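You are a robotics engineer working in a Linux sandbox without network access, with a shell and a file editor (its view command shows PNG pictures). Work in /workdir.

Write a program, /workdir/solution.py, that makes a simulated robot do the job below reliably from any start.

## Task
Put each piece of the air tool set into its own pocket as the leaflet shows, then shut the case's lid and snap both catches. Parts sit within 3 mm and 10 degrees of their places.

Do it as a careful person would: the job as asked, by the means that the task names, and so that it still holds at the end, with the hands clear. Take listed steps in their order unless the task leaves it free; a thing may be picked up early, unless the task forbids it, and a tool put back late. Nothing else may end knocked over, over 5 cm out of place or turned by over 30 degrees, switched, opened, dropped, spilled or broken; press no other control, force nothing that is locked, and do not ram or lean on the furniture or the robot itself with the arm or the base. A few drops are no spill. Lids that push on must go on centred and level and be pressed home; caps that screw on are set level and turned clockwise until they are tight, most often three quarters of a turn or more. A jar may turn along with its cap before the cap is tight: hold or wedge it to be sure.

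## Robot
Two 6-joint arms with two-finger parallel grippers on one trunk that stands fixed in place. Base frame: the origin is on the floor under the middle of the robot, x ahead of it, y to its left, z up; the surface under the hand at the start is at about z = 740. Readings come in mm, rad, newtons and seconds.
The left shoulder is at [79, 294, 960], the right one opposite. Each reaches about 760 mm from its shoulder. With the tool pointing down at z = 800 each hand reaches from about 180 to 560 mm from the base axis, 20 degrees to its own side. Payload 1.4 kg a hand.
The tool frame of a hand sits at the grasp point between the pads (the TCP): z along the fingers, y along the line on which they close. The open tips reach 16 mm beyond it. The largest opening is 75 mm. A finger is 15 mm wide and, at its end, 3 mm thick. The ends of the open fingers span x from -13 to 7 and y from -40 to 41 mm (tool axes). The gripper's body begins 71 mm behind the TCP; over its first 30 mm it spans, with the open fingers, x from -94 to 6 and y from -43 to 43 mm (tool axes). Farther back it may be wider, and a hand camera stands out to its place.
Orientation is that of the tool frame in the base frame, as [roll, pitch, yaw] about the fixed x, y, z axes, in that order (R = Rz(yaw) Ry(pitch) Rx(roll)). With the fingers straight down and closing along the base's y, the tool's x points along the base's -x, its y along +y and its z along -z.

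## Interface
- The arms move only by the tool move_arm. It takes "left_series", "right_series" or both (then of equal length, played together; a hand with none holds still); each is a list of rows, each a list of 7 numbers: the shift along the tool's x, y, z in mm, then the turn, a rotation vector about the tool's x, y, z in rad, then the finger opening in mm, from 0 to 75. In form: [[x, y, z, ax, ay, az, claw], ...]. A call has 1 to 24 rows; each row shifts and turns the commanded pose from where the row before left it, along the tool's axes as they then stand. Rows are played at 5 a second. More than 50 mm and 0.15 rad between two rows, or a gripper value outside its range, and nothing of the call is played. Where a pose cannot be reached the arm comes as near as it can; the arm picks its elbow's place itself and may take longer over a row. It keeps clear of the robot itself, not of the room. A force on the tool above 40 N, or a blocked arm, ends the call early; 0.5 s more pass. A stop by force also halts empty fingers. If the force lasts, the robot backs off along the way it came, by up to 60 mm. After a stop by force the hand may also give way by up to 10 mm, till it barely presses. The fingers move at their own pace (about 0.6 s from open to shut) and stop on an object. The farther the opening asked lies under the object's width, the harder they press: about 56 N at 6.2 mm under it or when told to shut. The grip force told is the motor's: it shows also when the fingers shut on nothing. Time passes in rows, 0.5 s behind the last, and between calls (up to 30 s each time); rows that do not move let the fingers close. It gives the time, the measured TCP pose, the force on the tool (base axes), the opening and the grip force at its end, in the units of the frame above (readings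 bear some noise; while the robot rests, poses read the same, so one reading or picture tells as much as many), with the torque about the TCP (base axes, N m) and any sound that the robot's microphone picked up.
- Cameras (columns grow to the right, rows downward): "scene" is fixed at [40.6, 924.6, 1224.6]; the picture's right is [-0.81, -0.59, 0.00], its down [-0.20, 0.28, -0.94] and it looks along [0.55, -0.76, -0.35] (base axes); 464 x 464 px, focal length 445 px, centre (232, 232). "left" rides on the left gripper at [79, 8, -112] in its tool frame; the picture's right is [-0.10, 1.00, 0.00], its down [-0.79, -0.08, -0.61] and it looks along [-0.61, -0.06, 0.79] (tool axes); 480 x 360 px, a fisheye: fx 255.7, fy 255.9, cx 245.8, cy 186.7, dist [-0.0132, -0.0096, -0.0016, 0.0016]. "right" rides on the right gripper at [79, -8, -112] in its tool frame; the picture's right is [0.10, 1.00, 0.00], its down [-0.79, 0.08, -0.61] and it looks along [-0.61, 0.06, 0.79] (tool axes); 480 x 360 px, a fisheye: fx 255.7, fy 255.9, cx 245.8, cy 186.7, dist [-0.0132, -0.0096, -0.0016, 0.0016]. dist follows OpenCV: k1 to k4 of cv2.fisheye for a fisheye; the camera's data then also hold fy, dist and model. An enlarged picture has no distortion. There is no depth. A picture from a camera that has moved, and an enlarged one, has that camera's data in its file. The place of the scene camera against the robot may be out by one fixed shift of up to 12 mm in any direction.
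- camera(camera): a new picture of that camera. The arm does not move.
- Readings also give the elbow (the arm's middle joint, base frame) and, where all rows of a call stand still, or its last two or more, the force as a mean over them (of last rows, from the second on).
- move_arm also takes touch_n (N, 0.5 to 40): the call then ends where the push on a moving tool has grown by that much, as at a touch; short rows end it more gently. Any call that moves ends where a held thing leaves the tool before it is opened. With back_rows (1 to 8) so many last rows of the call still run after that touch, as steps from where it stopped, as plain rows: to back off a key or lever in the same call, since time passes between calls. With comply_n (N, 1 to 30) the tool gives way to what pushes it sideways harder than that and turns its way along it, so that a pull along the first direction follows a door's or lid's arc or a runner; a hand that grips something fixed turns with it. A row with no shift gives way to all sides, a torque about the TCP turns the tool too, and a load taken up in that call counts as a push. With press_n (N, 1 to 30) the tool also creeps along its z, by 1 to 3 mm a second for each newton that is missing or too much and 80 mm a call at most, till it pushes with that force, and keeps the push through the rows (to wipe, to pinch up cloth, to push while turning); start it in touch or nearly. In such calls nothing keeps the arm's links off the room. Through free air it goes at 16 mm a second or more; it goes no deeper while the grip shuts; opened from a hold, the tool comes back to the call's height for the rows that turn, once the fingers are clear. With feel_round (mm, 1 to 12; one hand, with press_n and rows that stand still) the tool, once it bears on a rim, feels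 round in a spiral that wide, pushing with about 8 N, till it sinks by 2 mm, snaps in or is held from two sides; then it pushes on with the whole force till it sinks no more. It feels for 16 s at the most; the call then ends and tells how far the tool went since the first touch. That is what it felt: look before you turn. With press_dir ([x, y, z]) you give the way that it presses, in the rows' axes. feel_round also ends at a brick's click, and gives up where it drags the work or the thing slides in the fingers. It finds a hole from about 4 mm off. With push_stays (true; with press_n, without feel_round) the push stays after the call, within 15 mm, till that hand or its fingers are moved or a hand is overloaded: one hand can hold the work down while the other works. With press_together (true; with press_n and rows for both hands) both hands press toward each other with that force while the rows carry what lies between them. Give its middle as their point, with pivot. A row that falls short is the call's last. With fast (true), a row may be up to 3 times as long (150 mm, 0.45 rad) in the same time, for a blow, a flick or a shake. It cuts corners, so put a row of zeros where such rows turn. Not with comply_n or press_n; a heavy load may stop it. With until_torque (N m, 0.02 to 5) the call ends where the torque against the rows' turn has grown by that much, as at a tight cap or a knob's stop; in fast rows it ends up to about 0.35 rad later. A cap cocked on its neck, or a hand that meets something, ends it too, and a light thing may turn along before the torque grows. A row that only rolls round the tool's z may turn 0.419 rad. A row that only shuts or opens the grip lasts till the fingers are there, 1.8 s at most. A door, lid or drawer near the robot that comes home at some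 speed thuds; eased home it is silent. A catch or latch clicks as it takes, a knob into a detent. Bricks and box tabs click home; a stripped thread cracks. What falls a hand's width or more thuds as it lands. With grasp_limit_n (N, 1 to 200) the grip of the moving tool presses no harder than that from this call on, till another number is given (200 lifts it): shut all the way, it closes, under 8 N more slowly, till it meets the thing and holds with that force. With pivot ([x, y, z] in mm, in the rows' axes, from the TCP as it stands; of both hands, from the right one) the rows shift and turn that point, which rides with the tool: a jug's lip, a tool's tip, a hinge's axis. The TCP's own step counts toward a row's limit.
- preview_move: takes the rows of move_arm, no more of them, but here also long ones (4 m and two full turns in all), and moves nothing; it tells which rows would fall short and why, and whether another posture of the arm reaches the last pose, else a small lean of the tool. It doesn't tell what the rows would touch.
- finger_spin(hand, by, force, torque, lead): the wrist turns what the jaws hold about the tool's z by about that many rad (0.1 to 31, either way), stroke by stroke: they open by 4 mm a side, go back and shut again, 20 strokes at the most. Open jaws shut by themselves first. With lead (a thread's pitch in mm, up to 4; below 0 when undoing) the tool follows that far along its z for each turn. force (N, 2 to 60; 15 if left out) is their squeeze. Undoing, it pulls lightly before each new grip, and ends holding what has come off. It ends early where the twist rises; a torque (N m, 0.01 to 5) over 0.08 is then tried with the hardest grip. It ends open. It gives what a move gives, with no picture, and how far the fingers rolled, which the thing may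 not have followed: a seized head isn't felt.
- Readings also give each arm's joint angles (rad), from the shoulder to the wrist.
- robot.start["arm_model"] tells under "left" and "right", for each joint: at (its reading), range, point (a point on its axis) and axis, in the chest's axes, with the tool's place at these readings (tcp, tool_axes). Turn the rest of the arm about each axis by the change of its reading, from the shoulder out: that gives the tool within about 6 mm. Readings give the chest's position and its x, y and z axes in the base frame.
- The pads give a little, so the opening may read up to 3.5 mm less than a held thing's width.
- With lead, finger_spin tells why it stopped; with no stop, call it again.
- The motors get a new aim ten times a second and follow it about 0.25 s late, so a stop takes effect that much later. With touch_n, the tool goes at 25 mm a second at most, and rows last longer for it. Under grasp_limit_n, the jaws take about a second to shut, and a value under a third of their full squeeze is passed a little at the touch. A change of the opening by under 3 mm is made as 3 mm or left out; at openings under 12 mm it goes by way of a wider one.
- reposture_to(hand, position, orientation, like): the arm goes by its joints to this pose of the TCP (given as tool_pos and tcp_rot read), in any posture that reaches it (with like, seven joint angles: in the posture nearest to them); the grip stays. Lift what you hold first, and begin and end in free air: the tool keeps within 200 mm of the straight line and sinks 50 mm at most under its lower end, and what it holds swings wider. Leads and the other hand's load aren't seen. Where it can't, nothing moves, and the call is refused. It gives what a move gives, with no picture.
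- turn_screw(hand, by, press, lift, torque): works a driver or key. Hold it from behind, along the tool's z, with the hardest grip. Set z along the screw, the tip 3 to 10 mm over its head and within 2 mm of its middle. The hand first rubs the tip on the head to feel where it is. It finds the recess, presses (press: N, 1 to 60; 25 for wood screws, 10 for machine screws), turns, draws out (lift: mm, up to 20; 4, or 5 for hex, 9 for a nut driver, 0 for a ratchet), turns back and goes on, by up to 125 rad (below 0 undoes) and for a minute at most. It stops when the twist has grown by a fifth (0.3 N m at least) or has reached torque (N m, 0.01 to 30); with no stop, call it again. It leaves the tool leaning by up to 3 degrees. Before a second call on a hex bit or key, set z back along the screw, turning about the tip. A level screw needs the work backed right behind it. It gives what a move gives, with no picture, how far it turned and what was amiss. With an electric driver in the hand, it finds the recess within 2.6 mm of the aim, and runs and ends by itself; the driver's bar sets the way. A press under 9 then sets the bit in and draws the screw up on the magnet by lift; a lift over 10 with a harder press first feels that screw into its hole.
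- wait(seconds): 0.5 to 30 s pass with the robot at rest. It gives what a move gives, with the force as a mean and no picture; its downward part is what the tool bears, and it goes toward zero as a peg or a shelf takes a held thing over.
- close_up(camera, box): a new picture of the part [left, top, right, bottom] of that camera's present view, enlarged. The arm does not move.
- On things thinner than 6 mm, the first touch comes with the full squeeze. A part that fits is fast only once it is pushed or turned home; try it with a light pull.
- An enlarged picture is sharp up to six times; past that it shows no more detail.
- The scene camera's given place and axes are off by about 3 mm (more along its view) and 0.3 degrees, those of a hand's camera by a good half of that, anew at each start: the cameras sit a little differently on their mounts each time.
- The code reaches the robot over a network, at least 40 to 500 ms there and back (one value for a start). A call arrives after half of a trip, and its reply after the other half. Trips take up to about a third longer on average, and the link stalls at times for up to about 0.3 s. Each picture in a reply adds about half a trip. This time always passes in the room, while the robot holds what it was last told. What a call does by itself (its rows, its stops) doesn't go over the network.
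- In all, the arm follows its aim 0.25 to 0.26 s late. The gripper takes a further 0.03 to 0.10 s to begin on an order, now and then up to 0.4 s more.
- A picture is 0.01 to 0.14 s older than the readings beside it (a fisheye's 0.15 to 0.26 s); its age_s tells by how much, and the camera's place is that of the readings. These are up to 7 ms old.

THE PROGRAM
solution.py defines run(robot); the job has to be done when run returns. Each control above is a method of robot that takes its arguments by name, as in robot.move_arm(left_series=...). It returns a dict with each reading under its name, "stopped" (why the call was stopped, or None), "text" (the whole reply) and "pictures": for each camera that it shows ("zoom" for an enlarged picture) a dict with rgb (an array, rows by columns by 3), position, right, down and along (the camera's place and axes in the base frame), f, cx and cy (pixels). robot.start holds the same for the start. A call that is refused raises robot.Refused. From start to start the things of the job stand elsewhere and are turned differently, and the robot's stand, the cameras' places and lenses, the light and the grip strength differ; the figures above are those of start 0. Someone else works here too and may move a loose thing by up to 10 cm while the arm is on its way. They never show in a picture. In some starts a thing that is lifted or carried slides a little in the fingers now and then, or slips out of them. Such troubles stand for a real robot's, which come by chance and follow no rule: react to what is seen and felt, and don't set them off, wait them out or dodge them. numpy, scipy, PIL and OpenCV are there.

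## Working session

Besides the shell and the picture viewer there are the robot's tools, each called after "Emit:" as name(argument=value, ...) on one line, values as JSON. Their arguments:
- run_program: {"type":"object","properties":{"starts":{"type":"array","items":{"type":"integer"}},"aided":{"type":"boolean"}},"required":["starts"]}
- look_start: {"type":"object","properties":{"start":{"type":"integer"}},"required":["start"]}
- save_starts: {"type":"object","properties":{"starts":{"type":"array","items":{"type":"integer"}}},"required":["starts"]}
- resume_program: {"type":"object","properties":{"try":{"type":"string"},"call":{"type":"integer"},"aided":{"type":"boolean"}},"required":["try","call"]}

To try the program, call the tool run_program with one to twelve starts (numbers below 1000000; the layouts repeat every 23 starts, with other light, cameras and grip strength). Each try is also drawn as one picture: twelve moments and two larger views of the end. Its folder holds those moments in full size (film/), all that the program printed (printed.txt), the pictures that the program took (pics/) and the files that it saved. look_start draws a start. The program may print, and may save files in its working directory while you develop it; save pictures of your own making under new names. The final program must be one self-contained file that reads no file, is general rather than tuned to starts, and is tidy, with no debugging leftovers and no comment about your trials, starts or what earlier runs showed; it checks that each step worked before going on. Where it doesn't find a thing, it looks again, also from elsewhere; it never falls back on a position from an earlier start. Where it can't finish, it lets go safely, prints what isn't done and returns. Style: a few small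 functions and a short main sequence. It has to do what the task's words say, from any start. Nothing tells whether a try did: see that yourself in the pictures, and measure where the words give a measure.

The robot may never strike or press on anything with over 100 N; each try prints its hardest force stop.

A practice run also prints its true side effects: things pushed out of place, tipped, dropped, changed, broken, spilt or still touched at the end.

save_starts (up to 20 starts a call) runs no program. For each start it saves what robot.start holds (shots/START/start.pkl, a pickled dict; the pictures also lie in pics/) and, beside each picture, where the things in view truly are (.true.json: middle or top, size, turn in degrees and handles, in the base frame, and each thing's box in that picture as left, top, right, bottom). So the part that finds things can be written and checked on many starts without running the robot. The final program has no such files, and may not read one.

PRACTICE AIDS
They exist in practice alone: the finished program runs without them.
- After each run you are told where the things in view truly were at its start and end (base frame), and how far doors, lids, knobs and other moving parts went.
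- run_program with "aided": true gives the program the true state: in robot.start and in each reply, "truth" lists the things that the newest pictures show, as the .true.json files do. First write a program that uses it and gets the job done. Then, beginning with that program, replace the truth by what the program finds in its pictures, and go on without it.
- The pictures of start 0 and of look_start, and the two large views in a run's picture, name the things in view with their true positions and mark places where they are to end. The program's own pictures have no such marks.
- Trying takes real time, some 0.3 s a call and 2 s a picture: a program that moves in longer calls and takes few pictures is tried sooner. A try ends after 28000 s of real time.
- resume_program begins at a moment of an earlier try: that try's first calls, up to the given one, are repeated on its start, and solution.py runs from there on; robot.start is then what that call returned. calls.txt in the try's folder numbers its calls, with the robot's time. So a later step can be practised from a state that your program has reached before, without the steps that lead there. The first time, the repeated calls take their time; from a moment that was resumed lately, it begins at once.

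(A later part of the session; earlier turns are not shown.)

```bash
cd /workdir; ls; wc -l src/*.py; cat src/a_base.py
```

```text
build.py
dev
n
pics
py
runs
shots
solution.py
src
start0
tmp
   89 src/a_base.py
  276 src/b_models.py
  368 src/c_vision.py
  192 src/d_arm.py
  295 src/e_plan.py
  165 src/f_find.py
  145 src/g_grasp.py
  147 src/h_handle.py
  139 src/i_lid.py
  184 src/j_main.py
 2000 total
"""Pack the air tool set into its case, shut the lid and snap both catches.

Lengths are in mm. A pose is a 4 x 4 matrix, in the base frame unless its use says otherwise.
"""
import contextlib
import itertools
import math
from dataclasses import dataclass, field, replace

import cv2
import numpy as np
from numpy.linalg import inv, norm
from scipy import fft
from scipy.ndimage import map_coordinates
from scipy.optimize import least_squares
from scipy.spatial import ConvexHull
from scipy.spatial.transform import Rotation

TABLE = 740.0
X, Y, Z = np.eye(3)


class Trouble(Exception):
    """A step did not go as planned."""


# ---------------------------------------------------------------- geometry

def pose(shift=(0, 0, 0), turn=(0, 0, 0)):
    """A pose from a shift and a rotation vector in radians."""
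    angle = math.hypot(*turn)
    x, y, z = (float(part) / (angle or 1) for part in turn)
    c, s, k = math.cos(angle), math.sin(angle), 1 - math.cos(angle)
    return np.array([(x * x * k + c, x * y * k - z * s, x * z * k + y * s, shift[0]),
                     (x * y * k + z * s, y * y * k + c, y * z * k - x * s, shift[1]),
                     (x * z * k - y * s, y * z * k + x * s, z * z * k + c, shift[2]), (0, 0, 0, 1)], float)


def turned(axis, degrees):
    return pose(turn=axis * math.radians(degrees))


def apply(T, points):
    return np.asarray(points, float) @ T[:3, :3].T + T[:3, 3]


def twist(T):
    """The shift and the rotation vector of a pose, as six numbers."""
    return np.r_[T[:3, 3], cv2.Rodrigues(T[:3, :3])[0].ravel()]


def blend(A, B, share):
    """The pose that share of the straight way from A to B."""
    step = twist(inv(A) @ B) * share
    return A @ pose(step[:3], step[3:])


def distance(A, B):
    return norm(A[:3, 3] - B[:3, 3])


def merit_of(entry):
    return entry[0]


def heading(T):
    return np.degrees(np.arctan2(T[1, 0], T[0, 0]))


def tilt(T):
    return np.degrees(np.arccos(np.clip(T[2, 2], -1, 1)))


def unit(vectors):
    return vectors / (norm(vectors, axis=-1, keepdims=True) + 1e-12)


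def ramp(value, low, high):
    return np.clip((value - low) / (high - low), 0, 1)


def hand(point, yaw=0, pitch=0, roll=0):
    """A tool pose. Pitch 0 points the fingers down, a negative one tips them toward the yaw; roll tips the jaws."""
    return pose(point) @ turned(Z, yaw) @ turned(X, roll) @ turned(Y, 180 + pitch)


def raised(T, height):
    return pose(Z * height) @ T
```

```bash
cd /workdir; cat src/b_models.py src/d_arm.py
```

```text
# ---------------------------------------------------------------- shapes of the gripper, the case and the parts

BLACK, BLUE, BRASS, GREY, HOLE, CHROME = range(6)     # chrome mirrors the table and has no outline to go by


def circle(radius, centre=(0, 0), sides=32, first=0, last=360):
    angles = np.radians(np.linspace(first, last, sides, endpoint=last - first < 360))
    return centre + radius * np.c_[np.cos(angles), np.sin(angles)]


def prism(outline, low, high):
    return np.array([(x, y, z) for x, y in outline for z in (low, high)])


def block(xs, ys, zs):
    return np.array(list(itertools.product(xs, ys, zs)), float)


def post(radius, low, high, top_radius=None, sides=32):
    """An upright cylinder or cone."""
    ends = (radius, low), (top_radius or radius, high)
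    return np.array([(x, y, z) for r, z in ends for x, y in circle(r, sides=sides)])


def rod(radius, start, end, height, yaw=0):
    """A lying cylinder that runs outward along the yaw."""
    return apply(raised(turned(Z, yaw), height) @ turned(Y, 90), post(radius, start, end, sides=24))


def rounded(solid, radius):
    """A solid grown by a ball."""
    points = (solid[:, None] + radius * unit(block(*[(-1, 0, 1)] * 3))).reshape(-1, 3)
    return points[ConvexHull(points).vertices]


def skin(solid, step):
    """Points spread over the surface of a convex solid."""
    points = []
    for corners in solid[ConvexHull(solid).simplices]:
        n = int(norm(corners - np.roll(corners, 1, 0), axis=1).max() / step) + 1
        points += [np.array([i, j, n - i - j]) @ corners / n for i in range(n + 1) for j in range(n + 1 - i)]
    points = np.array(points)
    return np.vstack([solid, points[np.unique(np.round(points / step), axis=0, return_index=True)[1]]])


class Shape:
    """A thing made of coloured convex solids."""

    def __init__(self, *pieces):
        self.colours = np.array([colour for colour, _ in pieces])
        self.solids = [solid for _, solid in pieces]
        self.points = np.vstack(self.solids)
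        self.low, self.high = self.points.min(0), self.points.max(0)
        self.middle, self.radius = (self.low + self.high) / 2, norm(self.high - self.low) / 2
        planes = [np.unique(ConvexHull(solid).equations.round(4), axis=0) for solid in self.solids]
        self.planes = np.vstack(planes)
        self.firsts = np.cumsum([0] + [len(p) for p in planes[:-1]])

    def apart(self, points):
        """Roughly how far the nearest of the points lies outside."""
        return np.maximum.reduceat(points @ self.planes[:, :3].T + self.planes[:, 3], self.firsts, axis=1).min()

    def cast(self, eye, targets):
        """The first solid on each ray (-1 for none) and its depth, which is 1 at the target."""
        along = (targets - eye) @ self.planes[:, :3].T + 1e-9
        cut = -(self.planes[:, :3] @ eye + self.planes[:, 3]) / along
        enter = np.maximum.reduceat(np.where(along < 0, cut, 0), self.firsts, axis=1)
        leave = np.minimum.reduceat(np.where(along > 0, cut, np.inf), self.firsts, axis=1)
        depth = np.where(enter < leave, enter, np.inf)
        return np.where(np.isfinite(depth.min(1)), depth.argmin(1), -1), depth.min(1)

    def edges(self, eye):
        """Points, tangents and outward normals of the outlines and colour borders that show from the eye."""
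        sight = unit(self.middle - eye)
        across = np.linalg.svd(sight[None])[2][1:].T
        step = self.radius / 35
        points, tangents, normals, owners = [], [], [], []
        for index, solid in enumerate(self.solids):
            flat = (solid - eye) @ across / ((solid - eye) @ sight)[:, None] * norm(self.middle - eye)
            loop = cv2.convexHull(flat.astype(np.float32), returnPoints=False).ravel()
            loop = np.r_[loop, loop[0]]
            run = np.r_[0, np.cumsum(norm(np.diff(flat[loop], axis=0), axis=1))]
            at = np.interp(np.arange(step / 2, run[-1], step), run, np.arange(len(loop)))
            a, b = solid[loop[at.astype(int)]], solid[loop[at.astype(int) + 1]]
            normal = unit(np.cross(b - a, a - eye))
            points.append(a + (b - a) * (at % 1)[:, None])
            tangents.append(unit(b - a))
            normals.append(normal * np.sign(np.sum(normal * (a - solid.mean(0)), 1))[:, None])
            owners.append(np.full(len(at), index))
        points, tangents, normals, owners = map(np.concatenate, (points, tangents, normals, owners))
        inside, outside = (self.cast(eye, points + normals * side)[0] for side in (-0.25, 0.5))
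        shows = (inside == owners) & ((outside < 0) | (self.colours[outside] != self.colours[owners]))
        shows &= self.colours[owners] != CHROME
        return points[shows], tangents[shows], normals[shows]


# The gripper, in the tool frame. The finger is the one on the +y side, with the jaws shut.
FINGER = [np.vstack([block(xs, (0, thick), [z]) for xs, thick, z in levels]) for levels in (
    (((-6.5, 4.7), 2.2, 16), ((-18.5, 5.3), 4, 4), ((-33, 5.5), 7, -12)),
    (((-33, 5.5), 7, -12), ((-55, 6), 17, -37)),
    (((-55, 6), 17, -37), ((-94, 6), 23.5, -52), ((-94, 6), 23.5, -71)))]
PALM = [block((-96, 6), (-43, 43), (-92, -71)), block((-96, -76), (-15, 15), (-110, -90)),
        block((-72, -16), (-28, 28), (-200, -90)), block((-16, 75), (-14, 14), (-129, -117)),
        apply(pose((79, 0, -112)) @ turned(Y, -37.7), block((-11, 11), (-21, 21), (-22, 0)))]
BULK = np.vstack([*PALM, FINGER[2] + Y * 30, -(FINGER[2] + Y * 30) * (-1, 1, -1)])
FINGER_SKIN = np.vstack([skin(solid, step) for solid, step in zip(FINGER, (4, 8, 12))])
PALM_SKIN = np.vstack([skin(solid, 14) for solid in PALM])
WRIST_SKIN = np.vstack([skin(solid, 25) for solid in (rod(31, 0, 93, -74), block((-40, 32), (-36, 36), (-45, 32)))])


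def both_fingers(points, gap):
    return [(points + Y * gap / 2) * (1, side, 1) for side in (1, -1)]


# The case, in its own frame: the origin is the middle of the foam's top, x points to the hinge and y to the left.
FOAM_HEIGHT = 24.0
HINGE = pose((90.3, 0, 0))
LID_OPEN = 108.0
TAB, TAB_WIDTH = np.array([-188, 0, 15]), 50      # where the lid's tab is pinched, in the lid's frame
CATCHES = [pose((-95.3, y, -15)) for y in (85, -85)]
FOAM_OUTLINES = [np.array(outline, float) for outline in (
    [(81.8, 138), (81.8, -138), (-81.7, -138), (-81.7, 138)],
    [(68.6, 108.9), (68.6, 63.2), (64.6, 63.2), (64.6, 0.4), (49, 0.4), (49, 63.2), (45, 63.2), (45, 68.7),
     (5.6, 80.3), (-8.6, 104.1), (-8.6, 127.2), (53.7, 113.5)],
    [(35.4, 66.2), (35.4, 16.3), (16.6, 16.3), (16.6, 31.8), (1.2, 31.8), (1.2, 50.7), (16.6, 50.7), (16.6, 66.2)],
    [(-8.3, 53.8), (-8.3, 19.3), (-27.2, 19.3), (-27.2, 34.9), (-42.6, 34.9), (-42.6, 53.8)],
    [(-20.2, 123.1), (-20.2, 73.3), (-39.1, 73.3), (-39.1, 123.1)],
    [(-51.4, 128.1), (-51.4, 17.3), (-71.7, 17.3), (-71.7, 128.1)],
    [*circle(26.2, (45.9, -37.8), 23, -164.6, 164.6), (-0.7, -30.8), (-0.7, -44.7)],
    circle(25.25, (45.8, -101.8)),
    *(circle(8.05, centre) for centre in ((-43.6, -1.8), (-24.6, -32.8), (-62.5, -32.8))),
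    *(circle(12.75, (x, -71.85), 6) for x in (-11.7, -58.5)),
    *(circle(12.65, (x, -111.9)) for x in (-11.7, -58.5)))]

TRAY = Shape((BLACK, block((-88, 98), (-144, 144), (-FOAM_HEIGHT, 1))),
             *((BLACK, apply(catch, block((-33, 6), (-21, 21), (-9, 24)))) for catch in CATCHES))
LID = Shape((GREY, block((-177, 0), (-142, 142), (0, 36))))
TAB_AND_RIM = Shape((GREY, block((-193.4, -175.1), (-25, 25), (12.6, 16.9))),
                    (GREY, block((-179.9, -174.6), (-50, 50), (0.1, 4.3))))


def foam_edges():
    """Points, tangents and normals along the foam's edges; the normals point into the foam."""
    rows = []
    for index, outline in enumerate(FOAM_OUTLINES):
        inward = np.sign(cv2.contourArea(outline.astype(np.float32), True)) * (-1 if index else 1)
        for a, b in zip(outline, np.roll(outline, -1, 0)):
            n, (tx, ty) = int(norm(b - a) / 2) + 1, unit(b - a)
            rows += [[(*(a + (b - a) * (i + 0.5) / n), 0), (tx, ty, 0), (-ty * inward, tx * inward, 0)]
                     for i in range(n)]
    return tuple(np.array(rows).transpose(1, 0, 2))


FOAM_EDGES = foam_edges()


def lid_frame(angle):
    """The lid in the case's frame; shut, it has the case's axes, with the origin on the hinge."""
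    return HINGE @ turned(Y, angle)


class Kind:
    """A sort of part. Its frame has the case's axes once it is seated, and the origin level with its underside.

    seats are its places in the case, depth below the foam's top. It looks the same every period degrees (0 if round).
    falls are the turns after which it can rest and looks different; rolls tells that it is round about its y axis.
    """

    def __init__(self, name, seats, depth, period, grips, *pieces, falls=(), rolls=False):
        self.name, self.period, self.grips, self.depth, self.rolls = name, period, grips, depth, rolls
        self.seats = [pose((*seat, -depth)) for seat in seats]
        self.shape = Shape(*pieces)
        self.radius = self.shape.radius
        self.yaw_step = min(20, 750 / self.radius)
        self.skin = np.vstack([skin(solid, 9)[::3] for solid in self.shape.solids])
        blocks = self.shape.solids if self.radius > 50 else [self.shape.points]
        self.boxes = [(solid.min(0), solid.max(0)) for solid in blocks]
        self.stances = [pose(), *falls]
        sizes = np.array([np.prod(np.sort(np.ptp(solid, axis=0))[1:]) for solid in self.shape.solids])
        self.areas = np.array([sizes[self.shape.colours == colour].sum() for colour in (BLACK, BLUE, BRASS)])

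    def resting(self, turn):
        """The pose of the turned part with its middle above the origin and its underside level with it."""
        T = turn @ pose(-self.shape.middle)
        return raised(T, -apply(T, self.shape.points)[:, 2].min())


def flats(spot, angles, width, cost=0, spare=13):
    """Grips across parallel sides, each as (frame, width, opening, cost).

    The frame lies between the fingertips with x along the closing line. Skewed ones serve where no other does.
    """
    return [(pose(spot) @ turned(Z, angle + skew), width, width + spare, cost + abs(skew) * 0.5)
            for angle in angles for skew in (0, -11, 11, -22, 22)[:5 if width < 25 else 3]]


def all_round(height, width, cost=0):
    return [(pose(Z * height) @ turned(Z, angle), width, width + 13, cost) for angle in range(0, 180, 10)]


def connector(*yaws):
    pieces = [(BLACK, rounded(block((-4.4, 4.4), (-4.4, 4.4), (3.85, 12.65)), 3.5))]
    for yaw in yaws:
        pieces += [(BLACK, rod(8.2, 5.5, 20.8, 8.25, yaw)), (BLUE, rod(7.95, 20.8, 24, 8.25, yaw)),
                   (HOLE, rod(3.75, 24, 24.05, 8.25, yaw))]
    return pieces


ON_SIDE, UPSIDE_DOWN = turned(X, 90), turned(X, 180)

# In the leaflet's order.
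KINDS = [
    Kind('straight connector', [(-29.65, 98.2)], 5.2, 180,
         flats((0, 0, 6.5), [0], 16.4) + flats((0, 0, 7), [90], 48)
         + flats((0, 13, 5), [0], 16.4, 3) + flats((0, -13, 5), [0], 16.4, 3), *connector(90, -90), rolls=True),
    Kind('elbow connector', [(-17.75, 44.2)], 5.2, 360,
         flats((-8, 0, 7), [0], 32) + flats((0, -8, 7), [90], 32)
         + flats((0, -19, 5), [0], 16.4, 3) + flats((-19, 0, 5), [90], 16.4, 3), *connector(-90, 180)),
    Kind('tee connector', [(26, 41.25)], 5.2, 360,
         flats((-8, 0, 7), [0], 32) + flats((0, 0, 7), [90], 48) + flats((-19, 0, 5), [90], 16.4, 3)
         + flats((0, -19, 5), [0], 16.4, 3) + flats((0, 19, 5), [0], 16.4, 3), *connector(90, -90, 180)),
    Kind('tire chuck', [(-61.55, 72.7)], 6, 360,
         flats((0, 0, 5.7), [0], 12) + flats((0, 18, 5.7), [0], 12, 3) + flats((0, -18, 5.7), [0], 12, 3),
         (BRASS, rod(9.1, 39.8, 54.2, 9, 90)), (CHROME, rod(6, -36.8, 39.8, 9, 90)),
         (BLACK, rod(9.1, 36.8, 54.2, 9, -90)), rolls=True),
    Kind('blow gun', [(56.8, 64.2)], 9, 360,
         flats((-29, 41.7, 9), [75.7], 21.7, spare=9)
         + flats((0, -21, 3.7), [0], 7.8, 1.5)[:1] + flats((0, -29, 3.7), [0], 7.8, 3)[:3],
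         (BLUE, rounded(block((-6.9, 6.9), (3.5, 39.1), (3.5, 18.5)), 3.5)),
         (BLUE, rounded(prism([(-59.3, 42.1), (-59.3, 56.4), (0, 26), (0, 42.2)], 3.5, 18.5), 3.5)),
         (BLACK, prism([(-49.3, 17), (-48.3, 21.6), (-10.5, 5.1), (-10.5, 13.6)], 4.1, 17.9)),
         (GREY, rod(6.8, 0, 10.1, 11, -90)), (GREY, rod(3.9, 10.1, 50.3, 11, -90)),
         (GREY, np.vstack([rod(5.35, 50.3, 58.3, 11, -90), rod(2.8, 58.3, 61.8, 11, -90)])),
         falls=[turned(Y, 90), UPSIDE_DOWN]),
    Kind('steel nipple', [(-24.6, -32.8), (-62.5, -32.8), (-43.6, -1.8)], 10, 60,
         flats((0, 0, 11), [30, 90, 150], 16.4) + all_round(28, 10.7, 5),
         (GREY, post(7.15, 0, 11.1)), (GREY, post(9.5, 11.1, 20.7, sides=6)), (GREY, post(6, 20.7, 26.6)),
         (GREY, post(4, 26.6, 41)), (GREY, np.vstack([post(5.35, 33.1, 34.5), post(4, 31.3, 36.3)])),
         (BLACK, post(2.3, 41, 41.05)), falls=[ON_SIDE]),
    Kind('tape roll', [(45.8, -101.8)], 6, 0, all_round(9, 48) + all_round(12, 48, 4),
         (BRASS, post(24, 0, 1.3)), (GREY, post(22, 1.3, 16.7)), (BRASS, post(24, 16.7, 18)),
         (HOLE, post(12.4, 18, 18.05)), falls=[ON_SIDE]),
    Kind('dial gauge', [(45.9, -37.8)], 9.5, 360, all_round(11, 50) + all_round(16, 50, 3),
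         (BLACK, np.vstack([post(25, 1, 22.8), post(24.1, 0, 24)])), (GREY, post(21.85, 24, 24.05)),
         (BRASS, block((-36, -24.5), (-5.75, 5.75), (3.5, 15))), (BRASS, rod(4.9, 36, 46.3, 9.2, 180)),
         falls=[ON_SIDE @ turned(Z, 26), ON_SIDE @ turned(Z, 154), UPSIDE_DOWN]),
    Kind('hex reducer', [(-11.7, -71.85), (-58.5, -71.85)], 7, 60,
         flats((0, 0, 7), [30, 90, 150], 20.6) + all_round(20, 13.2, 2),
         (BRASS, np.vstack([post(11.95, 0.9, 15.6, sides=6), post(10.75, 0, 16.8, sides=6)])),
         (BRASS, post(6.6, 15.6, 30)), (BLACK, post(3.85, 30, 30.05)), falls=[ON_SIDE, UPSIDE_DOWN]),
    Kind('quick coupler', [(-11.7, -111.9), (-58.5, -111.9)], 15.5, 0, all_round(22, 25.4) + all_round(31, 25.4, 3),
         (BRASS, post(11.35, 0, 20)), (GREY, np.vstack([post(12.7, 20, 40), post(10.5, 43, 44)])),
         (HOLE, post(5.9, 44, 44.05)), falls=[ON_SIDE, UPSIDE_DOWN])]


@dataclass(eq=False)
class Part:
    kind: Kind
    pose: np.ndarray
    seat: np.ndarray = None     # its pose in the case's frame, once it is packed

    @property
    def middle(self):
        return apply(self.pose, self.kind.shape.middle)

    @property
    def lean(self):
        """0 the right way up, 90 on its side and 180 upside down."""
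        return 90 * round(tilt(self.pose) / 90)

    @property
    def stands(self):
        """Whether it is the right way up on the table."""
        return tilt(self.pose) < 3 and abs(self.pose[2, 3] - TABLE) < 2


# ---------------------------------------------------------------- arms

JOINT_RANGE = np.array([(-2.5, 2.9), (-1.45, 1.97), (0.42, 2.95), (-1.45, 1.45), (0.15, 3.0), (-1.98, 1.98)])
SAG = np.radians([0, 0.7, 0.5, 6, -4, 0])                       # bend of each joint per unit of gravity_load
BACKLASH = np.radians([0.155, 0.05, 0.02, 0.03, 0.05, 0.05])    # half the play between a motor and its link
DRAG = np.radians([0.36, 0.6, 0.45, 0.32, 0.26, 0.3])           # how far a moving link trails its command
LEVER = np.array([450, 450, 350, 240, 170, 70])                 # mm that a joint moves the load per radian
WRIST = np.array([-44, 0, -166.3])                              # where the last two axes meet, in the tool frame


def gravity_load(q):
    forearm = q[1] + q[2] - np.pi / 2
    wrist = 0.153 * math.cos(forearm + q[3])
    elbow = wrist + 0.456 * math.cos(forearm) + 0.112 * math.sin(forearm)
    return np.array([0, elbow + 0.828 * math.sin(q[1]), elbow, wrist, -0.078 * math.cos(q[4]), 0])


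def camera_pose(picture):
    axes = np.c_[picture['right'], picture['down'], picture['along']]
    return pose(picture['position'], Rotation.from_matrix(axes).as_rotvec())


class Arm:
    """One arm with its gripper and camera. Joint angles q are true ones; only the motors' are read and commanded."""

    def __init__(self, robot, side):
        self.robot, self.side, self.sign = robot, side, 1 if side == 'left' else -1
        self.base = np.array([60, 300 * self.sign, 960.0])
        self.lens = robot.start['pictures'][side]
        self.given_mount = inv(self.read_pose(robot.start)) @ camera_pose(self.lens)
        self.errors = np.zeros(12)      # of the joints' zeros and of the camera's mount
        self.motors = self.inverse(self.read_pose(robot.start))
        self.command = self.motors.copy()
        self.play = np.zeros(6)
        self.gap, self.opening = robot.start[side + '_finger_gap'], 75.0
        self.load = None                # the part in the jaws
        self.grip = None                # its pose in the tool frame
        self.grasp = None               # how it was taken
        self.sinks = 1.0                # how much too deep the fingers tend to go down on a part
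        self.clicked = False            # whether the last move made a catch click

    def call(self, control, **arguments):
        try:
            return getattr(self.robot, control)(**arguments)
        except self.robot.Refused as refusal:
            raise Trouble(f'the robot refused a call: {refusal}') from refusal

    def read_pose(self, reply):
        return pose(reply[self.side + '_tool_pos'],
                    Rotation.from_euler('xyz', reply[self.side + '_tcp_rot']).as_rotvec())

    def frames(self, q):
        """Frames of the elbow, the wrist and the tool."""
        shoulder = pose(self.base, Z * -self.sign * q[0]) @ pose(X * 20, Y * q[1])
        elbow = shoulder @ pose(Z * 264, Y * (q[2] - np.pi / 2))
        wrist = elbow @ pose((245, 0, 60), Y * (q[3] - np.pi / 2))
        flange = wrist @ pose(Z * -74, X * self.sign * (q[4] - np.pi / 2)) @ pose(turn=Z * self.sign * q[5])
        return elbow, wrist, flange @ turned(Y, 180) @ pose(-WRIST)

    def forward(self, q):
        return self.frames(q)[2]

    def inverse(self, T):
        """The joint angles of a tool pose, whatever their ranges; the arm is stretched where it falls short."""
        x, y, z = (apply(T, WRIST) - self.base).tolist()
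        azimuth = math.atan2(y, x)
        R = (pose(turn=(0, 0, -azimuth)) @ T).tolist()
        pitch, roll, spin = math.atan2(-R[0][2], -R[2][2]), math.asin(R[1][2]), math.atan2(-R[1][0], R[1][1])
        out, up = math.hypot(x, y) - 20 + 74 * math.sin(pitch), z + 74 * math.cos(pitch)
        upper, lower = 264, math.hypot(245, 60)
        bend = math.acos(min(max((out ** 2 + up ** 2 - upper ** 2 - lower ** 2) / (2 * upper * lower), -1), 1))
        shoulder = math.atan2(out, up) - math.atan2(lower * math.sin(bend), upper + lower * math.cos(bend))
        elbow = bend + math.atan2(60, 245)
        return np.array([-self.sign * azimuth, shoulder, elbow, pitch + math.pi - shoulder - elbow,
                         math.pi / 2 + self.sign * roll, self.sign * spin])

    def motors_for(self, q):
        return q - self.errors[:6] - SAG * gravity_load(q)

    def room(self, q):
        """The least angle that any joint has left before its stop or the arm's full stretch."""
        motors = self.motors_for(q)
        return min(*(motors - JOINT_RANGE[:, 0]), *(JOINT_RANGE[:, 1] - motors), q[2] - JOINT_RANGE[2, 0])

    @property
    def bent(self):
        """The joint angles but for the errors of their zeros."""
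        return self.motors + self.play + SAG * gravity_load(self.motors + self.errors[:6])

    @property
    def q(self):
        return self.bent + self.errors[:6]

    @property
    def tool(self):
        return self.forward(self.q)

    @property
    def mount(self):
        return self.given_mount @ pose(self.errors[6:9], self.errors[9:])

    def give_up_aim(self, reply):
        """After a row fell short, let the command be the measured pose, as it is after other stops. Gives why."""
        with contextlib.suppress(Trouble):
            self.call('reposture_to', hand=self.side, position=reply[self.side + '_tool_pos'],
                      orientation=reply[self.side + '_tcp_rot'], like=reply[self.side + '_joint angles'])
        return 'a pose is out of reach'

    def run(self, commands, still=0, **options):
        """Play commanded motor angles, one a row. Gives why the move stopped early, or None."""
        rows = []
        for a, b in itertools.pairwise(map(self.forward, (self.command, *commands))):
            count = int(max(norm(twist(inv(a) @ b).reshape(2, 3), axis=1) / (48, 0.14))) + 1
            rows += [twist(inv(blend(a, b, i / count)) @ blend(a, b, (i + 1) / count)) for i in range(count)]
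        stretched = still and commands and commands[-1][2] < 0.72        # there the elbow is slow to come to rest
        rows += [np.zeros(6)] * (still + 5 if stretched else still)
        self.clicked = False
        for first in range(0, len(rows), 24):
            series = [[*map(float, row), float(self.opening)] for row in rows[first:first + 24]]
            reply = self.call('move_arm', **{self.side + '_series': series}, **options)
            stopped = reply['stopped'] or ('out of reach' in reply['text'] and self.give_up_aim(reply))
            self.clicked |= 'click' in str(reply.get('heard'))
            if stopped:
                break
        before, self.motors = self.motors, self.inverse(self.read_pose(reply))
        self.gap = reply[self.side + '_finger_gap']
        self.play = np.clip(self.play - (self.motors - before), -BACKLASH, BACKLASH)
        self.command = self.motors.copy() if stopped else [self.command, *commands][-1]
        if self.load and (self.gap < max(self.grasp.width - 7, 3) or 'left the tool' in str(stopped)):
            part, self.load = self.load, None
            part.pose = self.tool @ self.grip
            raise Trouble(f'the {part.kind.name} slipped out of the jaws')
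        return stopped

    def follow(self, path, pace=35, **options):
        """Go through joint angles with a gentle start and end, in rows of at most pace mm that lead the friction."""
        path = [self.q, *path]
        fine = np.vstack([np.linspace(a, b, 8, endpoint=False) for a, b in zip(path, path[1:])] + path[-1:])
        steps = np.array([twist(inv(a) @ b) for a, b in itertools.pairwise(map(self.forward, fine))])
        run = np.r_[0, np.cumsum(np.maximum(norm(steps[:, :3], axis=1), norm(steps[:, 3:], axis=1) * 320) / pace)]
        rows = np.arange(int(run[-1]) + 3)
        marks = np.cumsum(np.minimum(np.minimum(rows, rows[::-1]) + 1, 3))
        commands, last, lead = [], path[0], self.command - self.motors_for(path[0])
        for q in np.array([np.interp(marks * run[-1] / marks[-1], run, joint) for joint in fine.T]).T:
            last, lead = q, np.clip(lead + 3 * (q - last), -DRAG, DRAG)
            commands.append(self.motors_for(q) + lead)
        return self.run(commands, **options)

    def line(self, T, pace=15, **options):
        """Move the tool straight to a pose."""
        n = int(distance(self.tool, T) / 15) + 1
        return self.follow([self.inverse(blend(self.tool, T, (i + 1) / n)) for i in range(n)], pace, **options)

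    def lower(self, T, **options):
        """Come down slowly onto a pose; where the readings then show a miss, rise and aim off by it.

        The options hold for the first descent only, since friction in turning round feels like a touch.
        """
        aim, tolerance = T, 2 if self.inverse(T)[2] > 0.6 else 5      # a stretched arm corrects erratically
        for _ in range(3):
            stopped = self.follow([self.inverse(raised(aim, 10)), self.inverse(aim)], 2.2, still=1, **options)
            if stopped or distance(self.tool, T) < tolerance:
                break
            aim, options = pose(0.8 * (T - self.tool)[:3, 3]) @ aim, {}
        return stopped

    def nudge(self, shift, turn=(0, 0, 0)):
        """Shift the command rather than the aim, so that small steps add up until the friction gives."""
        return self.run([self.command + self.inverse(pose(shift) @ self.tool @ pose(turn=turn)) - self.q], still=2)

    def jaws(self, opening, **options):
        self.opening = float(np.clip(opening, 0, 75))
        return self.run([], still=3, **options)

    def screens(self):
        """The gripper and its load, as things that block the camera's view."""
        solids = PALM[:1] + [finger for solid in FINGER for finger in both_fingers(solid, self.gap)]
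        screens = [(Shape(*((BLACK, solid) for solid in solids)), self.tool)]
        return screens + ([(self.load.kind.shape, self.tool @ self.grip)] if self.load else [])

    def look(self, point=None, radius=0):
        """A picture: of the whole view, or enlarged round a point."""
        camera = self.tool @ self.mount
        if point is None:
            return View(self.call('camera', camera=self.side)['pictures'][self.side], camera, self.screens())
        whole = View(self.lens, camera)
        half = np.clip(self.lens['f'] * np.arctan2(radius, norm(point - whole.eye)), 30, 150)
        middle = np.clip(whole.project(point), half, whole.size - half)
        box = [int(v) for v in np.r_[middle - half, middle + half]]
        return View(self.call('close_up', camera=self.side, box=box)['pictures']['zoom'], camera, self.screens())
```

```bash
cd /workdir; cat src/e_plan.py src/f_find.py
```

```text
# ---------------------------------------------------------------- the workplace, and ways through it

CHANCE = np.random.default_rng(0)
BODY = [((-200, -400, 0), (166, 400, 850)), ((-200, -400, 0), (30, 400, 1100)),
        ((-200, 225, 0), (125, 375, 1020)), ((-200, -375, 0), (125, -225, 1020))]


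@dataclass
class Site:
    """What is known of the workplace."""
    arms: list
    case: np.ndarray = None
    home: np.ndarray = None     # where the case stood at first
    drawn: float = 0        # how far it has been drawn from there toward the robot
    steep: bool = False     # whether the hand on the lid points down, as it has to for sliding the case
    lid: float = LID_OPEN
    holder: Arm = None      # the arm that holds the lid
    tab_miss: np.ndarray = 0    # how far that arm has to aim off at the open lid's tab
    loose: list = field(default_factory=list)
    packed: list = field(default_factory=list)
    handled: list = field(default_factory=list)     # their last poses tell where to look for a missing one
    standing: list = field(default_factory=list)    # spots where the table is known to bear
    stalls: int = 0         # how often a part was gone for since the last one was packed

    def whim(self):
        """A random cost, which grows while the work makes no headway so that other ways get tried."""
        return np.clip(self.stalls - 2, 0, 4) * CHANCE.uniform(-1, 1)

    def other(self, arm):
        return self.arms[arm is self.arms[0]]

    def free_arms(self):
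        return [arm for arm in self.arms if arm is not self.holder]

    def nearest_arm(self, point):
        return min(self.free_arms(), key=lambda arm: norm(arm.base - point))

    def counts(self):
        """How many of each kind are still to lie about."""
        taken = [part.kind for part in self.packed + [arm.load for arm in self.arms] if part]
        return {kind: len(kind.seats) - taken.count(kind) for kind in KINDS}

    def missing(self, kind):
        return self.counts()[kind] - sum(part.kind is kind for part in self.loose)

    def free_seats(self, kind):
        taken = [part.seat for part in self.packed if part.kind is kind]
        return [seat for seat in kind.seats if all(distance(seat, other) > 9 for other in taken)]

    def floor(self, point):
        """The height of the table or the foam below a point."""
        x, y, _ = apply(inv(self.case), point)
        return self.case[2, 3] if -90 < x < 100 and abs(y) < 146 else TABLE

    def move_case(self, case):
        self.case = case
        for part in self.packed:
            part.pose = case @ part.seat

    def supposing(self, drawn, **changes):
        """A copy to plan with, in which the case is drawn that far."""
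        case = self.case if drawn == self.drawn else self.home @ pose(X * -drawn)
        packed = [replace(part, pose=case @ part.seat) for part in self.packed]
        return replace(self, case=case, drawn=drawn, steep=self.steep or drawn > 0, packed=packed, **changes)

    def tab_pose(self, angle):
        """The tool pose that pinches the ends of the lid's tab, so that it can pivot between the pads."""
        shut = -20 if self.steep else np.interp(self.case[0, 3], (410, 490), (-20, -50))    # steep near the robot
        pitch = np.interp(angle, (0, 15, 70, LID_OPEN), (shut, shut - 8, -70, -78))
        tab = apply(self.case @ lid_frame(angle), TAB) + self.tab_miss * angle / LID_OPEN
        return hand(tab, heading(self.case), pitch) @ pose((1, 0, -10.5))

    def boxes(self, arm, skip=()):
        """What an arm has to keep off, as (inverse pose, middle, half size). skip holds parts, 'table', 'idle arm'."""
        near = arm.inverse(hand((320, 100 * arm.sign, 790), 0, -35))
        body = arm.forward(near) @ inv(arm.forward(arm.motors_for(near)))    # the robot guards it by its readings
        lid, other = self.case @ lid_frame(self.lid), self.other(arm)
        boxes = [*((body, *box) for box in BODY), (self.case, (-87, -142, -FOAM_HEIGHT), (96, 142, 0)),
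                 (lid, LID.low, LID.high), (lid, (-199, -26, 11), (-177, 26, 19))]
        boxes += [(self.case @ catch, *box) for catch in CATCHES
                  for box in (((-33, -16, 0), (0, 16, 24)), ((-6, -21, -9), (6, 21, 6)))]
        if 'table' not in skip:
            boxes += [(pose(), (-999, -999, 0), (1999, 999, TABLE))]
        if 'idle arm' not in skip or other is self.holder:
            q = other.inverse(self.tab_pose(self.lid)) if other is self.holder else other.q
            elbow, wrist, tool = other.frames(q)
            boxes += [(elbow, (-60, -50, -50), (290, 50, 105)), (wrist, (-50, -45, -115), (100, 45, 45)),
                      (tool, (-100, -55, -200), (105, 55, -60)), (tool, (-60, -50, -60), (8, 50, 16))]
        for part in self.loose + self.packed:
            if part not in skip:
                boxes += [(part.pose, *box) for box in part.kind.boxes]
        frames, lows, highs = map(np.array, zip(*boxes))
        return inv(frames), (lows + highs) / 2, (highs - lows) / 2


def gap_to(boxes, points, radii=0):
    """The least distance from balls to boxes; below zero where they overlap."""
    frames, middles, halves = boxes
    centre = (points.min(0) + points.max(0)) / 2
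    rough = np.max(abs(frames[:, :3, :3] @ centre + frames[:, :3, 3] - middles) - halves, 1)
    least, reach = 99.0, np.max(norm(points - centre, axis=1) + radii)
    for i in np.argsort(rough):
        if rough[i] - reach < least:
            out = abs(apply(frames[i], points) - middles[i]) - halves[i]
            least = min(least, np.min(norm(np.maximum(out, 0), axis=1) + np.minimum(out.max(1), 0) - radii))
    return least


def clearance(arm, q, boxes, gap, load=None):
    """Room round the arm and its load (points in the tool frame), with more asked for the bulky links."""
    elbow, wrist, tool = arm.frames(q)
    forearm = apply(elbow, [(x, 0, 60) for x in range(40, 250, 40)])
    upper_arm, all_but_body = np.linspace(arm.base, elbow[:3, 3], 6), [column[len(BODY):] for column in boxes]
    room = min(gap_to(boxes, apply(tool, np.vstack(both_fingers(FINGER_SKIN, gap)))), gap_to(boxes, forearm, 48),
               gap_to(all_but_body, upper_arm, np.array([55] * 5 + [68])),
               gap_to(boxes, apply(tool, PALM_SKIN), 3), gap_to(boxes, apply(wrist, WRIST_SKIN), 6))
    return room if load is None else min(room, gap_to(boxes, apply(tool, load)))


def stride(a, b):
    return norm((a - b) * LEVER)


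def sidestep(arm, q, toward, chance):
    """Random joint angles near a posture, mostly above it and nearer to the shoulder and to another posture."""
    T, size = arm.forward(q), chance.uniform(15, 110)
    shift = size * (0.8 * Z + 0.3 * unit(arm.base - T[:3, 3]) + chance.normal(0, 0.45, 3))
    q = arm.inverse(pose(shift) @ T @ pose(turn=chance.normal(0, size / 1500, 3)))
    return np.clip(q + (toward - q) * chance.uniform() ** 4 / 2, JOINT_RANGE[:, 0] + 0.1, JOINT_RANGE[:, 1] - 0.1)


def route(site, arm, goal, margin):
    """A free way to joint angles, or None. The room kept grows from what each end has up to the margin."""
    boxes, chance = site.boxes(arm), np.random.default_rng(0)
    load = apply(arm.grip, arm.load.kind.skin) if arm.load else None
    room = lambda q: clearance(arm, q, boxes, max(arm.gap, arm.opening), load)
    ends = [(q, room(q) - 1) for q in (arm.q, goal)]
    safe = lambda q: room(q) >= min(margin, *(spare + margin / 250 * stride(q, end) for end, spare in ends))
    free = lambda a, b: all(map(safe, chance.permutation(np.linspace(a, b, int(stride(a, b) / margin) + 3))))
    trees, way = ([[arm.q]], [[goal]]), [arm.q, goal]
    for count in range(0 if free(*way) else 500):
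        tree, other = trees[count % 2], trees[1 - count % 2]
        branch = tree[int(len(tree) * chance.uniform() ** 0.7)]
        q = sidestep(arm, branch[-1], other[0][0], chance)
        if free(branch[-1], q):
            tree.append(branch + [q])
            nearest = sorted(other, key=lambda twig: stride(twig[-1], q) + chance.uniform(0, 200))[0]
            if free(q, nearest[-1]):
                way = (tree[-1] + nearest[::-1])[::-1 if count % 2 else 1]
                break
        way = None
    for skip in (3, 2, 1, 1) if way else ():
        for i in range(len(way) - skip - 2, -1, -1):
            if i + skip + 1 < len(way) and free(way[i], way[i + skip + 1]):
                del way[i + 1:i + skip + 1]
    return way and way[1:]


def check(stopped):
    if stopped:
        raise Trouble(f'an arm was stopped: {stopped}')


def park_pose(arm):
    return hand((190, 500 * arm.sign, 1000), 50 * arm.sign, -12)


def park(site, arm):
    if arm is not site.holder and distance(arm.tool, park_pose(arm)) > 60:
        travel(site, arm, park_pose(arm), park_other=False)


def travel(site, arm, T, park_other=True):
    """Take the tool to a pose through free air, with the other arm out of the way."""
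    if park_other:
        park(site, site.other(arm))
    for margin, pace in ((25, 35), (10, 15)):
        path = route(site, arm, arm.inverse(T), margin)
        if path:
            check(arm.follow(path, pace, still=1))
            arm.command = arm.command + 0.25 * (arm.q - path[-1])       # the command is never read, only inferred
            return
    raise Trouble(f'no free way for the {arm.side} arm')


def viewpoint(arm, point, yaw, pitch, range_):
    """A tool pose from which the camera sees a point at that range, clear of the fingers."""
    T = hand((0, 0, 0), yaw, pitch)
    return pose(point - apply(T, arm.mount[:3, 3] + range_ * unit(np.array([-0.3, 0, 1])))) @ T


def can_stand(site, arm, T, margin):
    q = arm.inverse(T)
    return arm.room(q) > 0.06 and clearance(arm, q, site.boxes(arm, ['idle arm']), 75) > margin


def face(site, arm, point, turn, pitch, range_):
    """Go to look at a point, as nearly as can be from that turn round it. Gives whether there is such a place."""
    turns = *np.linspace(turn, 0, 4), 25, -25, 50, -50
    for margin, turn, lean, more in itertools.product((30, 12), turns, (0, 8, 16, 30), (0, 60, 120)):
        T = viewpoint(arm, point, azimuth(arm, point) + turn * arm.sign, pitch - lean, range_ + more)
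        if can_stand(site, arm, T, margin):
            travel(site, arm, T)
            return True
    return False


def azimuth(arm, point):
    return np.degrees(np.arctan2(point[1] - arm.base[1], point[0] - arm.base[0]))


# ---------------------------------------------------------------- finding the case and calibrating on it

def search_case(site):
    """Look for the case from where the hands are, then from other places."""
    for spot in (None, (450, 0), (450, 200), (450, -200)):
        for arm in site.arms:
            if spot:
                arm.follow([arm.inverse(hand((300, spot[1] / 2 + 220 * arm.sign, 1040), -25 * arm.sign, -15))])
            view = arm.look()
            rough = spot_case(view, pose((480, 0, TABLE + FOAM_HEIGHT)), (220, 280), range(-24, 25, 4),
                              (0.88, 0.94, 1, 1.06, 1.12))
            case, met = fit_case(view, rough, (12, 8, 5, 3, 2, 1.5, 1))
            if met > 0.7:
                return levelled(case)
    raise Trouble('the case was not found')


def relocate_case(site, arm):
    """Look at the case from above and note where it now stands and whether its lid is open."""
    for turn, pitch, range_ in ((0, -10, 360), (30, -20, 420), (-20, 0, 320)):
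        middle = site.case[:3, 3]
        for radius, reach in ((165, 15), (300, 130)) if face(site, arm, middle, turn, pitch, range_) else ():
            view = arm.look(middle, radius)
            rough = spot_case(view, site.case, (reach, reach), range(-reach // 12 * 3, reach // 4 + 3, 3), [1])
            view.screens += [(part.kind.shape, rough @ part.seat) for part in site.packed]
            case, met = fit_case(view, rough, (6, 4, 2, 1, 0.7))
            lid = LID_OPEN if met > 0.35 and foam_brightness(view, case) > 1.05 else 0
            if met > (0.65 if lid else 0.35):
                site.lid = lid
                return site.move_case(levelled(case))
    raise Trouble('the case was not found again')


def levelled(case):
    return pose((*case[:2, 3], TABLE + FOAM_HEIGHT)) @ turned(Z, heading(case))


def solve_errors(site, sightings):
    """Fit both arms' errors and the case's place to sightings: (arm, its bent angles, its camera in the case).

    Gives the sightings that agree with the fit.
    """
    spread = np.tile(np.r_[np.radians([2] * 6), 1.2, 1.2, 3, np.radians([0.25] * 3)], 2)
    first = site.case

    def misses(x):
        site.arms[0].errors, site.arms[1].errors = (x[:24] * spread).reshape(2, 12)
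        site.case = first @ pose((x[24], x[25], 0), Z * x[26] / 100)
        steps = [twist(inv(arm.forward(bent + arm.errors[:6])) @ site.case @ camera @ inv(arm.mount))
                 for arm, bent, camera in sightings]
        return np.r_[np.ravel(np.array(steps) * (2, 2, 2, 450, 450, 450)), x[:24], x[24:] / 30]

    start = np.r_[np.ravel([arm.errors for arm in site.arms]) / spread, 0, 0, 0]
    left = misses(least_squares(misses, start, loss='soft_l1', f_scale=2, max_nfev=15).x)
    return [sighting for sighting, miss in zip(sightings, left[:-27].reshape(-1, 6)) if norm(miss) < 15]


def calibrate(site):
    """Find the case, and learn from views of it in many postures where the hands and cameras truly are."""
    site.case, sightings = search_case(site), []
    for arm in site.arms:
        seen = len(sightings)
        for turn, pitch, range_, aside in ((0, -10, 360, 0), (50, -15, 300, 40), (75, 5, 260, -40), (15, -40, 330, -70),
                                           (0, 10, 230, 80), (-45, 0, 250, -50), (-70, -15, 300, 60),
                                           (-20, -35, 250, 0), (25, -15, 210, -60), (0, -25, 440, 0)):
            middle = apply(site.case, (-20, aside * arm.sign, 0))
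            stands = (viewpoint(arm, middle, azimuth(arm, middle) + turn * arm.sign * share, pitch - lean, range_)
                      for share in (1, 0.7, 0.4) for lean in (0, 15, 30))
            T = next((T for T in stands if can_stand(site, arm, T, 45)), None)
            if T is None:
                continue
            travel(site, arm, T)
            view = arm.look(site.case[:3, 3], 165)
            rough = spot_case(view, site.case, (50, 50), (-6, -3, 0, 3, 6), (0.94, 1, 1.06))
            case, met = fit_case(view, rough, (8, 5, 3, 2, 1, 0.7))
            if met > 0.7:
                sightings.append((arm, arm.bent, inv(case) @ view.camera))
                solve_errors(site, sightings)
        if len(sightings) - seen < 4:
            raise Trouble(f'the {arm.side} hand could not be calibrated')
    solve_errors(site, solve_errors(site, sightings))
    site.home = site.case


# ---------------------------------------------------------------- finding the parts

def look_at_table(site, arm, point, radius):
    view = arm.look(np.asarray(point, float), radius)
    view.screens.append((TRAY, site.case))
    return view


def look_at_part(site, arm, part, border):
    radius = part.kind.radius + border
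    return look_at_table(site, arm, part.middle, radius) if part.stands else arm.look(part.middle, radius)


def note_parts(site, parts):
    """Enter newly seen parts in place of the older entries that they supersede."""
    older = [old for old in site.loose if not any(overlap(old, new) for new in parts)]
    for kind, count in site.counts().items():
        seen = [part for part in parts if part.kind is kind]
        others = sorted((part for part in older if part.kind is kind),
                        key=lambda old: -min([norm(old.middle - new.middle) for new in seen], default=0))
        older = [part for part in older if part not in others[max(count - len(seen), 0):]]
    site.loose = older + parts
    site.standing += [part.middle[:2] for part in parts]


def take_in(site, looks):
    """Note the parts in looks, also those that only show through the open lid."""
    parts, behind = recognise(looks, site.counts()), apply(site.case, (190, 0, -14))
    veiled = [(view.unveiled(), behind, 150) for view, centre, reach in looks if norm(centre - behind) < reach + 150]
    note_parts(site, recognise(veiled, site.counts(), parts))


def table_looks(site, arm, aside):
    """Pictures of an arm's side of the table; aside shifts the places looked from."""
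    for x, pitch, range_ in ((300, 0, 390), (505, -15, 400), (710, -30, 430)):
        middle = np.array([x, (330 + aside) * arm.sign, TABLE])
        for y in (110, 330, 550) if face(site, arm, middle, -azimuth(arm, middle) * arm.sign, pitch, range_) else ():
            centre = np.array([x, y * arm.sign, TABLE + 10])
            yield look_at_table(site, arm, centre, 160), centre, 165


def survey(site, aside=0):
    take_in(site, [look for arm in site.arms for look in table_looks(site, arm, aside)])


def look_behind(site, arm):
    """Note the parts behind the case, while the lid is down."""
    looks = []
    for y in (90, -90):
        centre = apply(site.case, (200, y, -14))
        if face(site, arm, centre, 0, -25, 300):
            looks.append((look_at_table(site, arm, centre, 130), centre, 135))
            looks[-1][0].screens.append((LID, site.case @ lid_frame(site.lid)))
    note_parts(site, recognise(looks, site.counts()))


def look_again(site, arm, part):
    """A close look at a loose part and its neighbours. Gives whether it still lies about where it did."""
    kind, radius = part.kind, part.kind.radius + 45
    view = look_at_part(site, arm, part, 45)
    T, met = track(view, part)
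    seen = recognise([(view, part.middle, radius)], site.counts()) if part.stands else []
    there = [other for other in seen if overlap(other, part)]
    if there and there[0].kind is kind:
        turn = heading(inv(there[0].pose) @ part.pose)
        anew = there[0].pose @ turned(Z, round(turn / kind.period) * kind.period if kind.period else turn)
        T = max((T, met), track(view, Part(kind, anew)), key=lambda entry: entry[1])[0]
    elif there or met < (0.6 if part.stands else 0.4):
        site.loose.remove(part)
        if part.stands:
            take_in(site, [(look_at_table(site, arm, part.middle, 170), part.middle, 170)])
        return False
    part.pose = raised(T, part.middle[2] - apply(T, kind.shape.middle)[2])
    note_parts(site, [part] + [other for other in seen if other not in there])
    return True


# ---------------------------------------------------------------- finding a part that has fallen or sits badly

def look_among(site, arm, point, radius):
    """A picture with the known parts blanked out. On the case, the foam's pattern corrects the camera's pose."""
    view = arm.look(point, radius)
    view.screens += [(part.kind.shape, part.pose) for part in site.loose + site.packed]
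    if site.floor(point) > TABLE:
        case, met = fit_case(view, site.case, (5, 3, 2, 1, 0.7, 0.5))
        if met > 0.55 and distance(case, site.case) < 12:
            return View(view.picture, site.case @ inv(case) @ view.camera, view.screens)
    return view


def laid_down(kind, T, slant):
    """A part that rests on the table, squared up where no more than slant degrees are missing."""
    excess = tilt(T) - Part(kind, T).lean
    T = swivelled(kind.shape, T, unit(np.cross(T[:3, 2], Z)), excess if abs(excess) < slant else 0)
    return Part(kind, raised(T, TABLE - apply(T, kind.shape.points)[:, 2].min()))


def judge(site, views, kind, spot):
    """Note the part of a kind that views show near a spot, in its pocket or anyhow. Gives whether there is one."""
    for seat in site.free_seats(kind):
        part = Part(kind, site.case @ seat, seat)
        if norm(part.middle - spot) < 30 and np.mean([shows_seated(view, part, site.case) for view in views]) > 0.63:
            site.packed.append(part)
            return True
    spots = [(point, site.floor(point)) for point in (spot, *prism(circle(24, sides=5), 0, 0)[::2] + spot)]
    for merit, T in fallen_poses(views, site.case, kind, spots, 8):
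        part = Part(kind, T)
        if site.floor(part.middle) == TABLE and apply(T, kind.shape.points)[:, 2].min() < TABLE + 9:
            part = laid_down(kind, T, 14)
        if merit > 0.92 and not any(norm(part.middle - other.middle) < 12 for other in site.loose + site.packed):
            site.loose.append(part)
            return True
    return False


def inspect(site, kind, spot):
    """Look from three sides for a part near a spot. Gives whether it is there."""
    arm = site.nearest_arm(spot)
    views = [look_among(site, arm, spot, kind.radius + 55)
             for turn, pitch in ((45, -30), (0, -5), (-45, -30)) if face(site, arm, spot, turn, pitch, 230)]
    return bool(views) and judge(site, views, kind, spot)


def suspects(site, view, kind, centre, reach):
    """The points of a square where a part may lie in any posture: the likeliest on the table and on the case."""
    table, step = View(view.picture, view.camera, view.screens + [(TRAY, site.case)]), 0.7 * kind.radius + 8
    foam = apply(site.case, block(np.arange(step / 2 - 85, 90, step), np.arange(step / 2 - 142, 142, step), [5]))
    on_table = [(spot, TABLE) for _, spot in likely_spots(table, np.array([*centre[:2], TABLE + 10]), reach, [kind])]
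    on_foam = [(spot, site.case[2, 3] - 2) for spot in foam if max(abs(spot - centre)) < reach]
    found = []
    for spots, least in ((on_table, 0.72), (on_foam, 0.88)):
        limit = len(found) + 3
        for merit, T in fallen_poses([view], site.case, kind, spots, 2):
            middle = apply(T, kind.shape.middle)
            if merit > least and len(found) < limit and all(norm(middle - point) > 25 for _, point in found):
                found.append((merit - least, middle))
    return [point for _, point in sorted(found, key=merit_of, reverse=True)]


def hunt(site, kind, centres):
    """Look round each of the centres for a part in any posture. Gives whether it was found."""
    for centre in centres:
        arm = site.nearest_arm(centre)
        if face(site, arm, centre, 0, -5, 300):
            view = look_among(site, arm, centre, 140)
            if any(inspect(site, kind, spot) for spot in suspects(site, view, kind, centre, 130)):
                return True
    return False


def confirm(site, arm, part):
    """Check from where the hand is that a packed part sits in its pocket; if in doubt, it counts as missing."""
    site.packed.remove(part)
    seated = shows_seated(look_among(site, arm, part.middle, part.kind.radius + 50), part, site.case) > 0.6
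    (site.packed if seated else site.handled).append(part)
    site.stalls *= not seated


def review(site):
    """Check every packed part once more."""
    for arm in site.arms:
        if face(site, arm, apply(site.case, (0, 70 * arm.sign, 0)), 0, -20, 240):
            for part in [part for part in site.packed if part.seat[1, 3] * arm.sign > 0]:
                confirm(site, arm, part)
```

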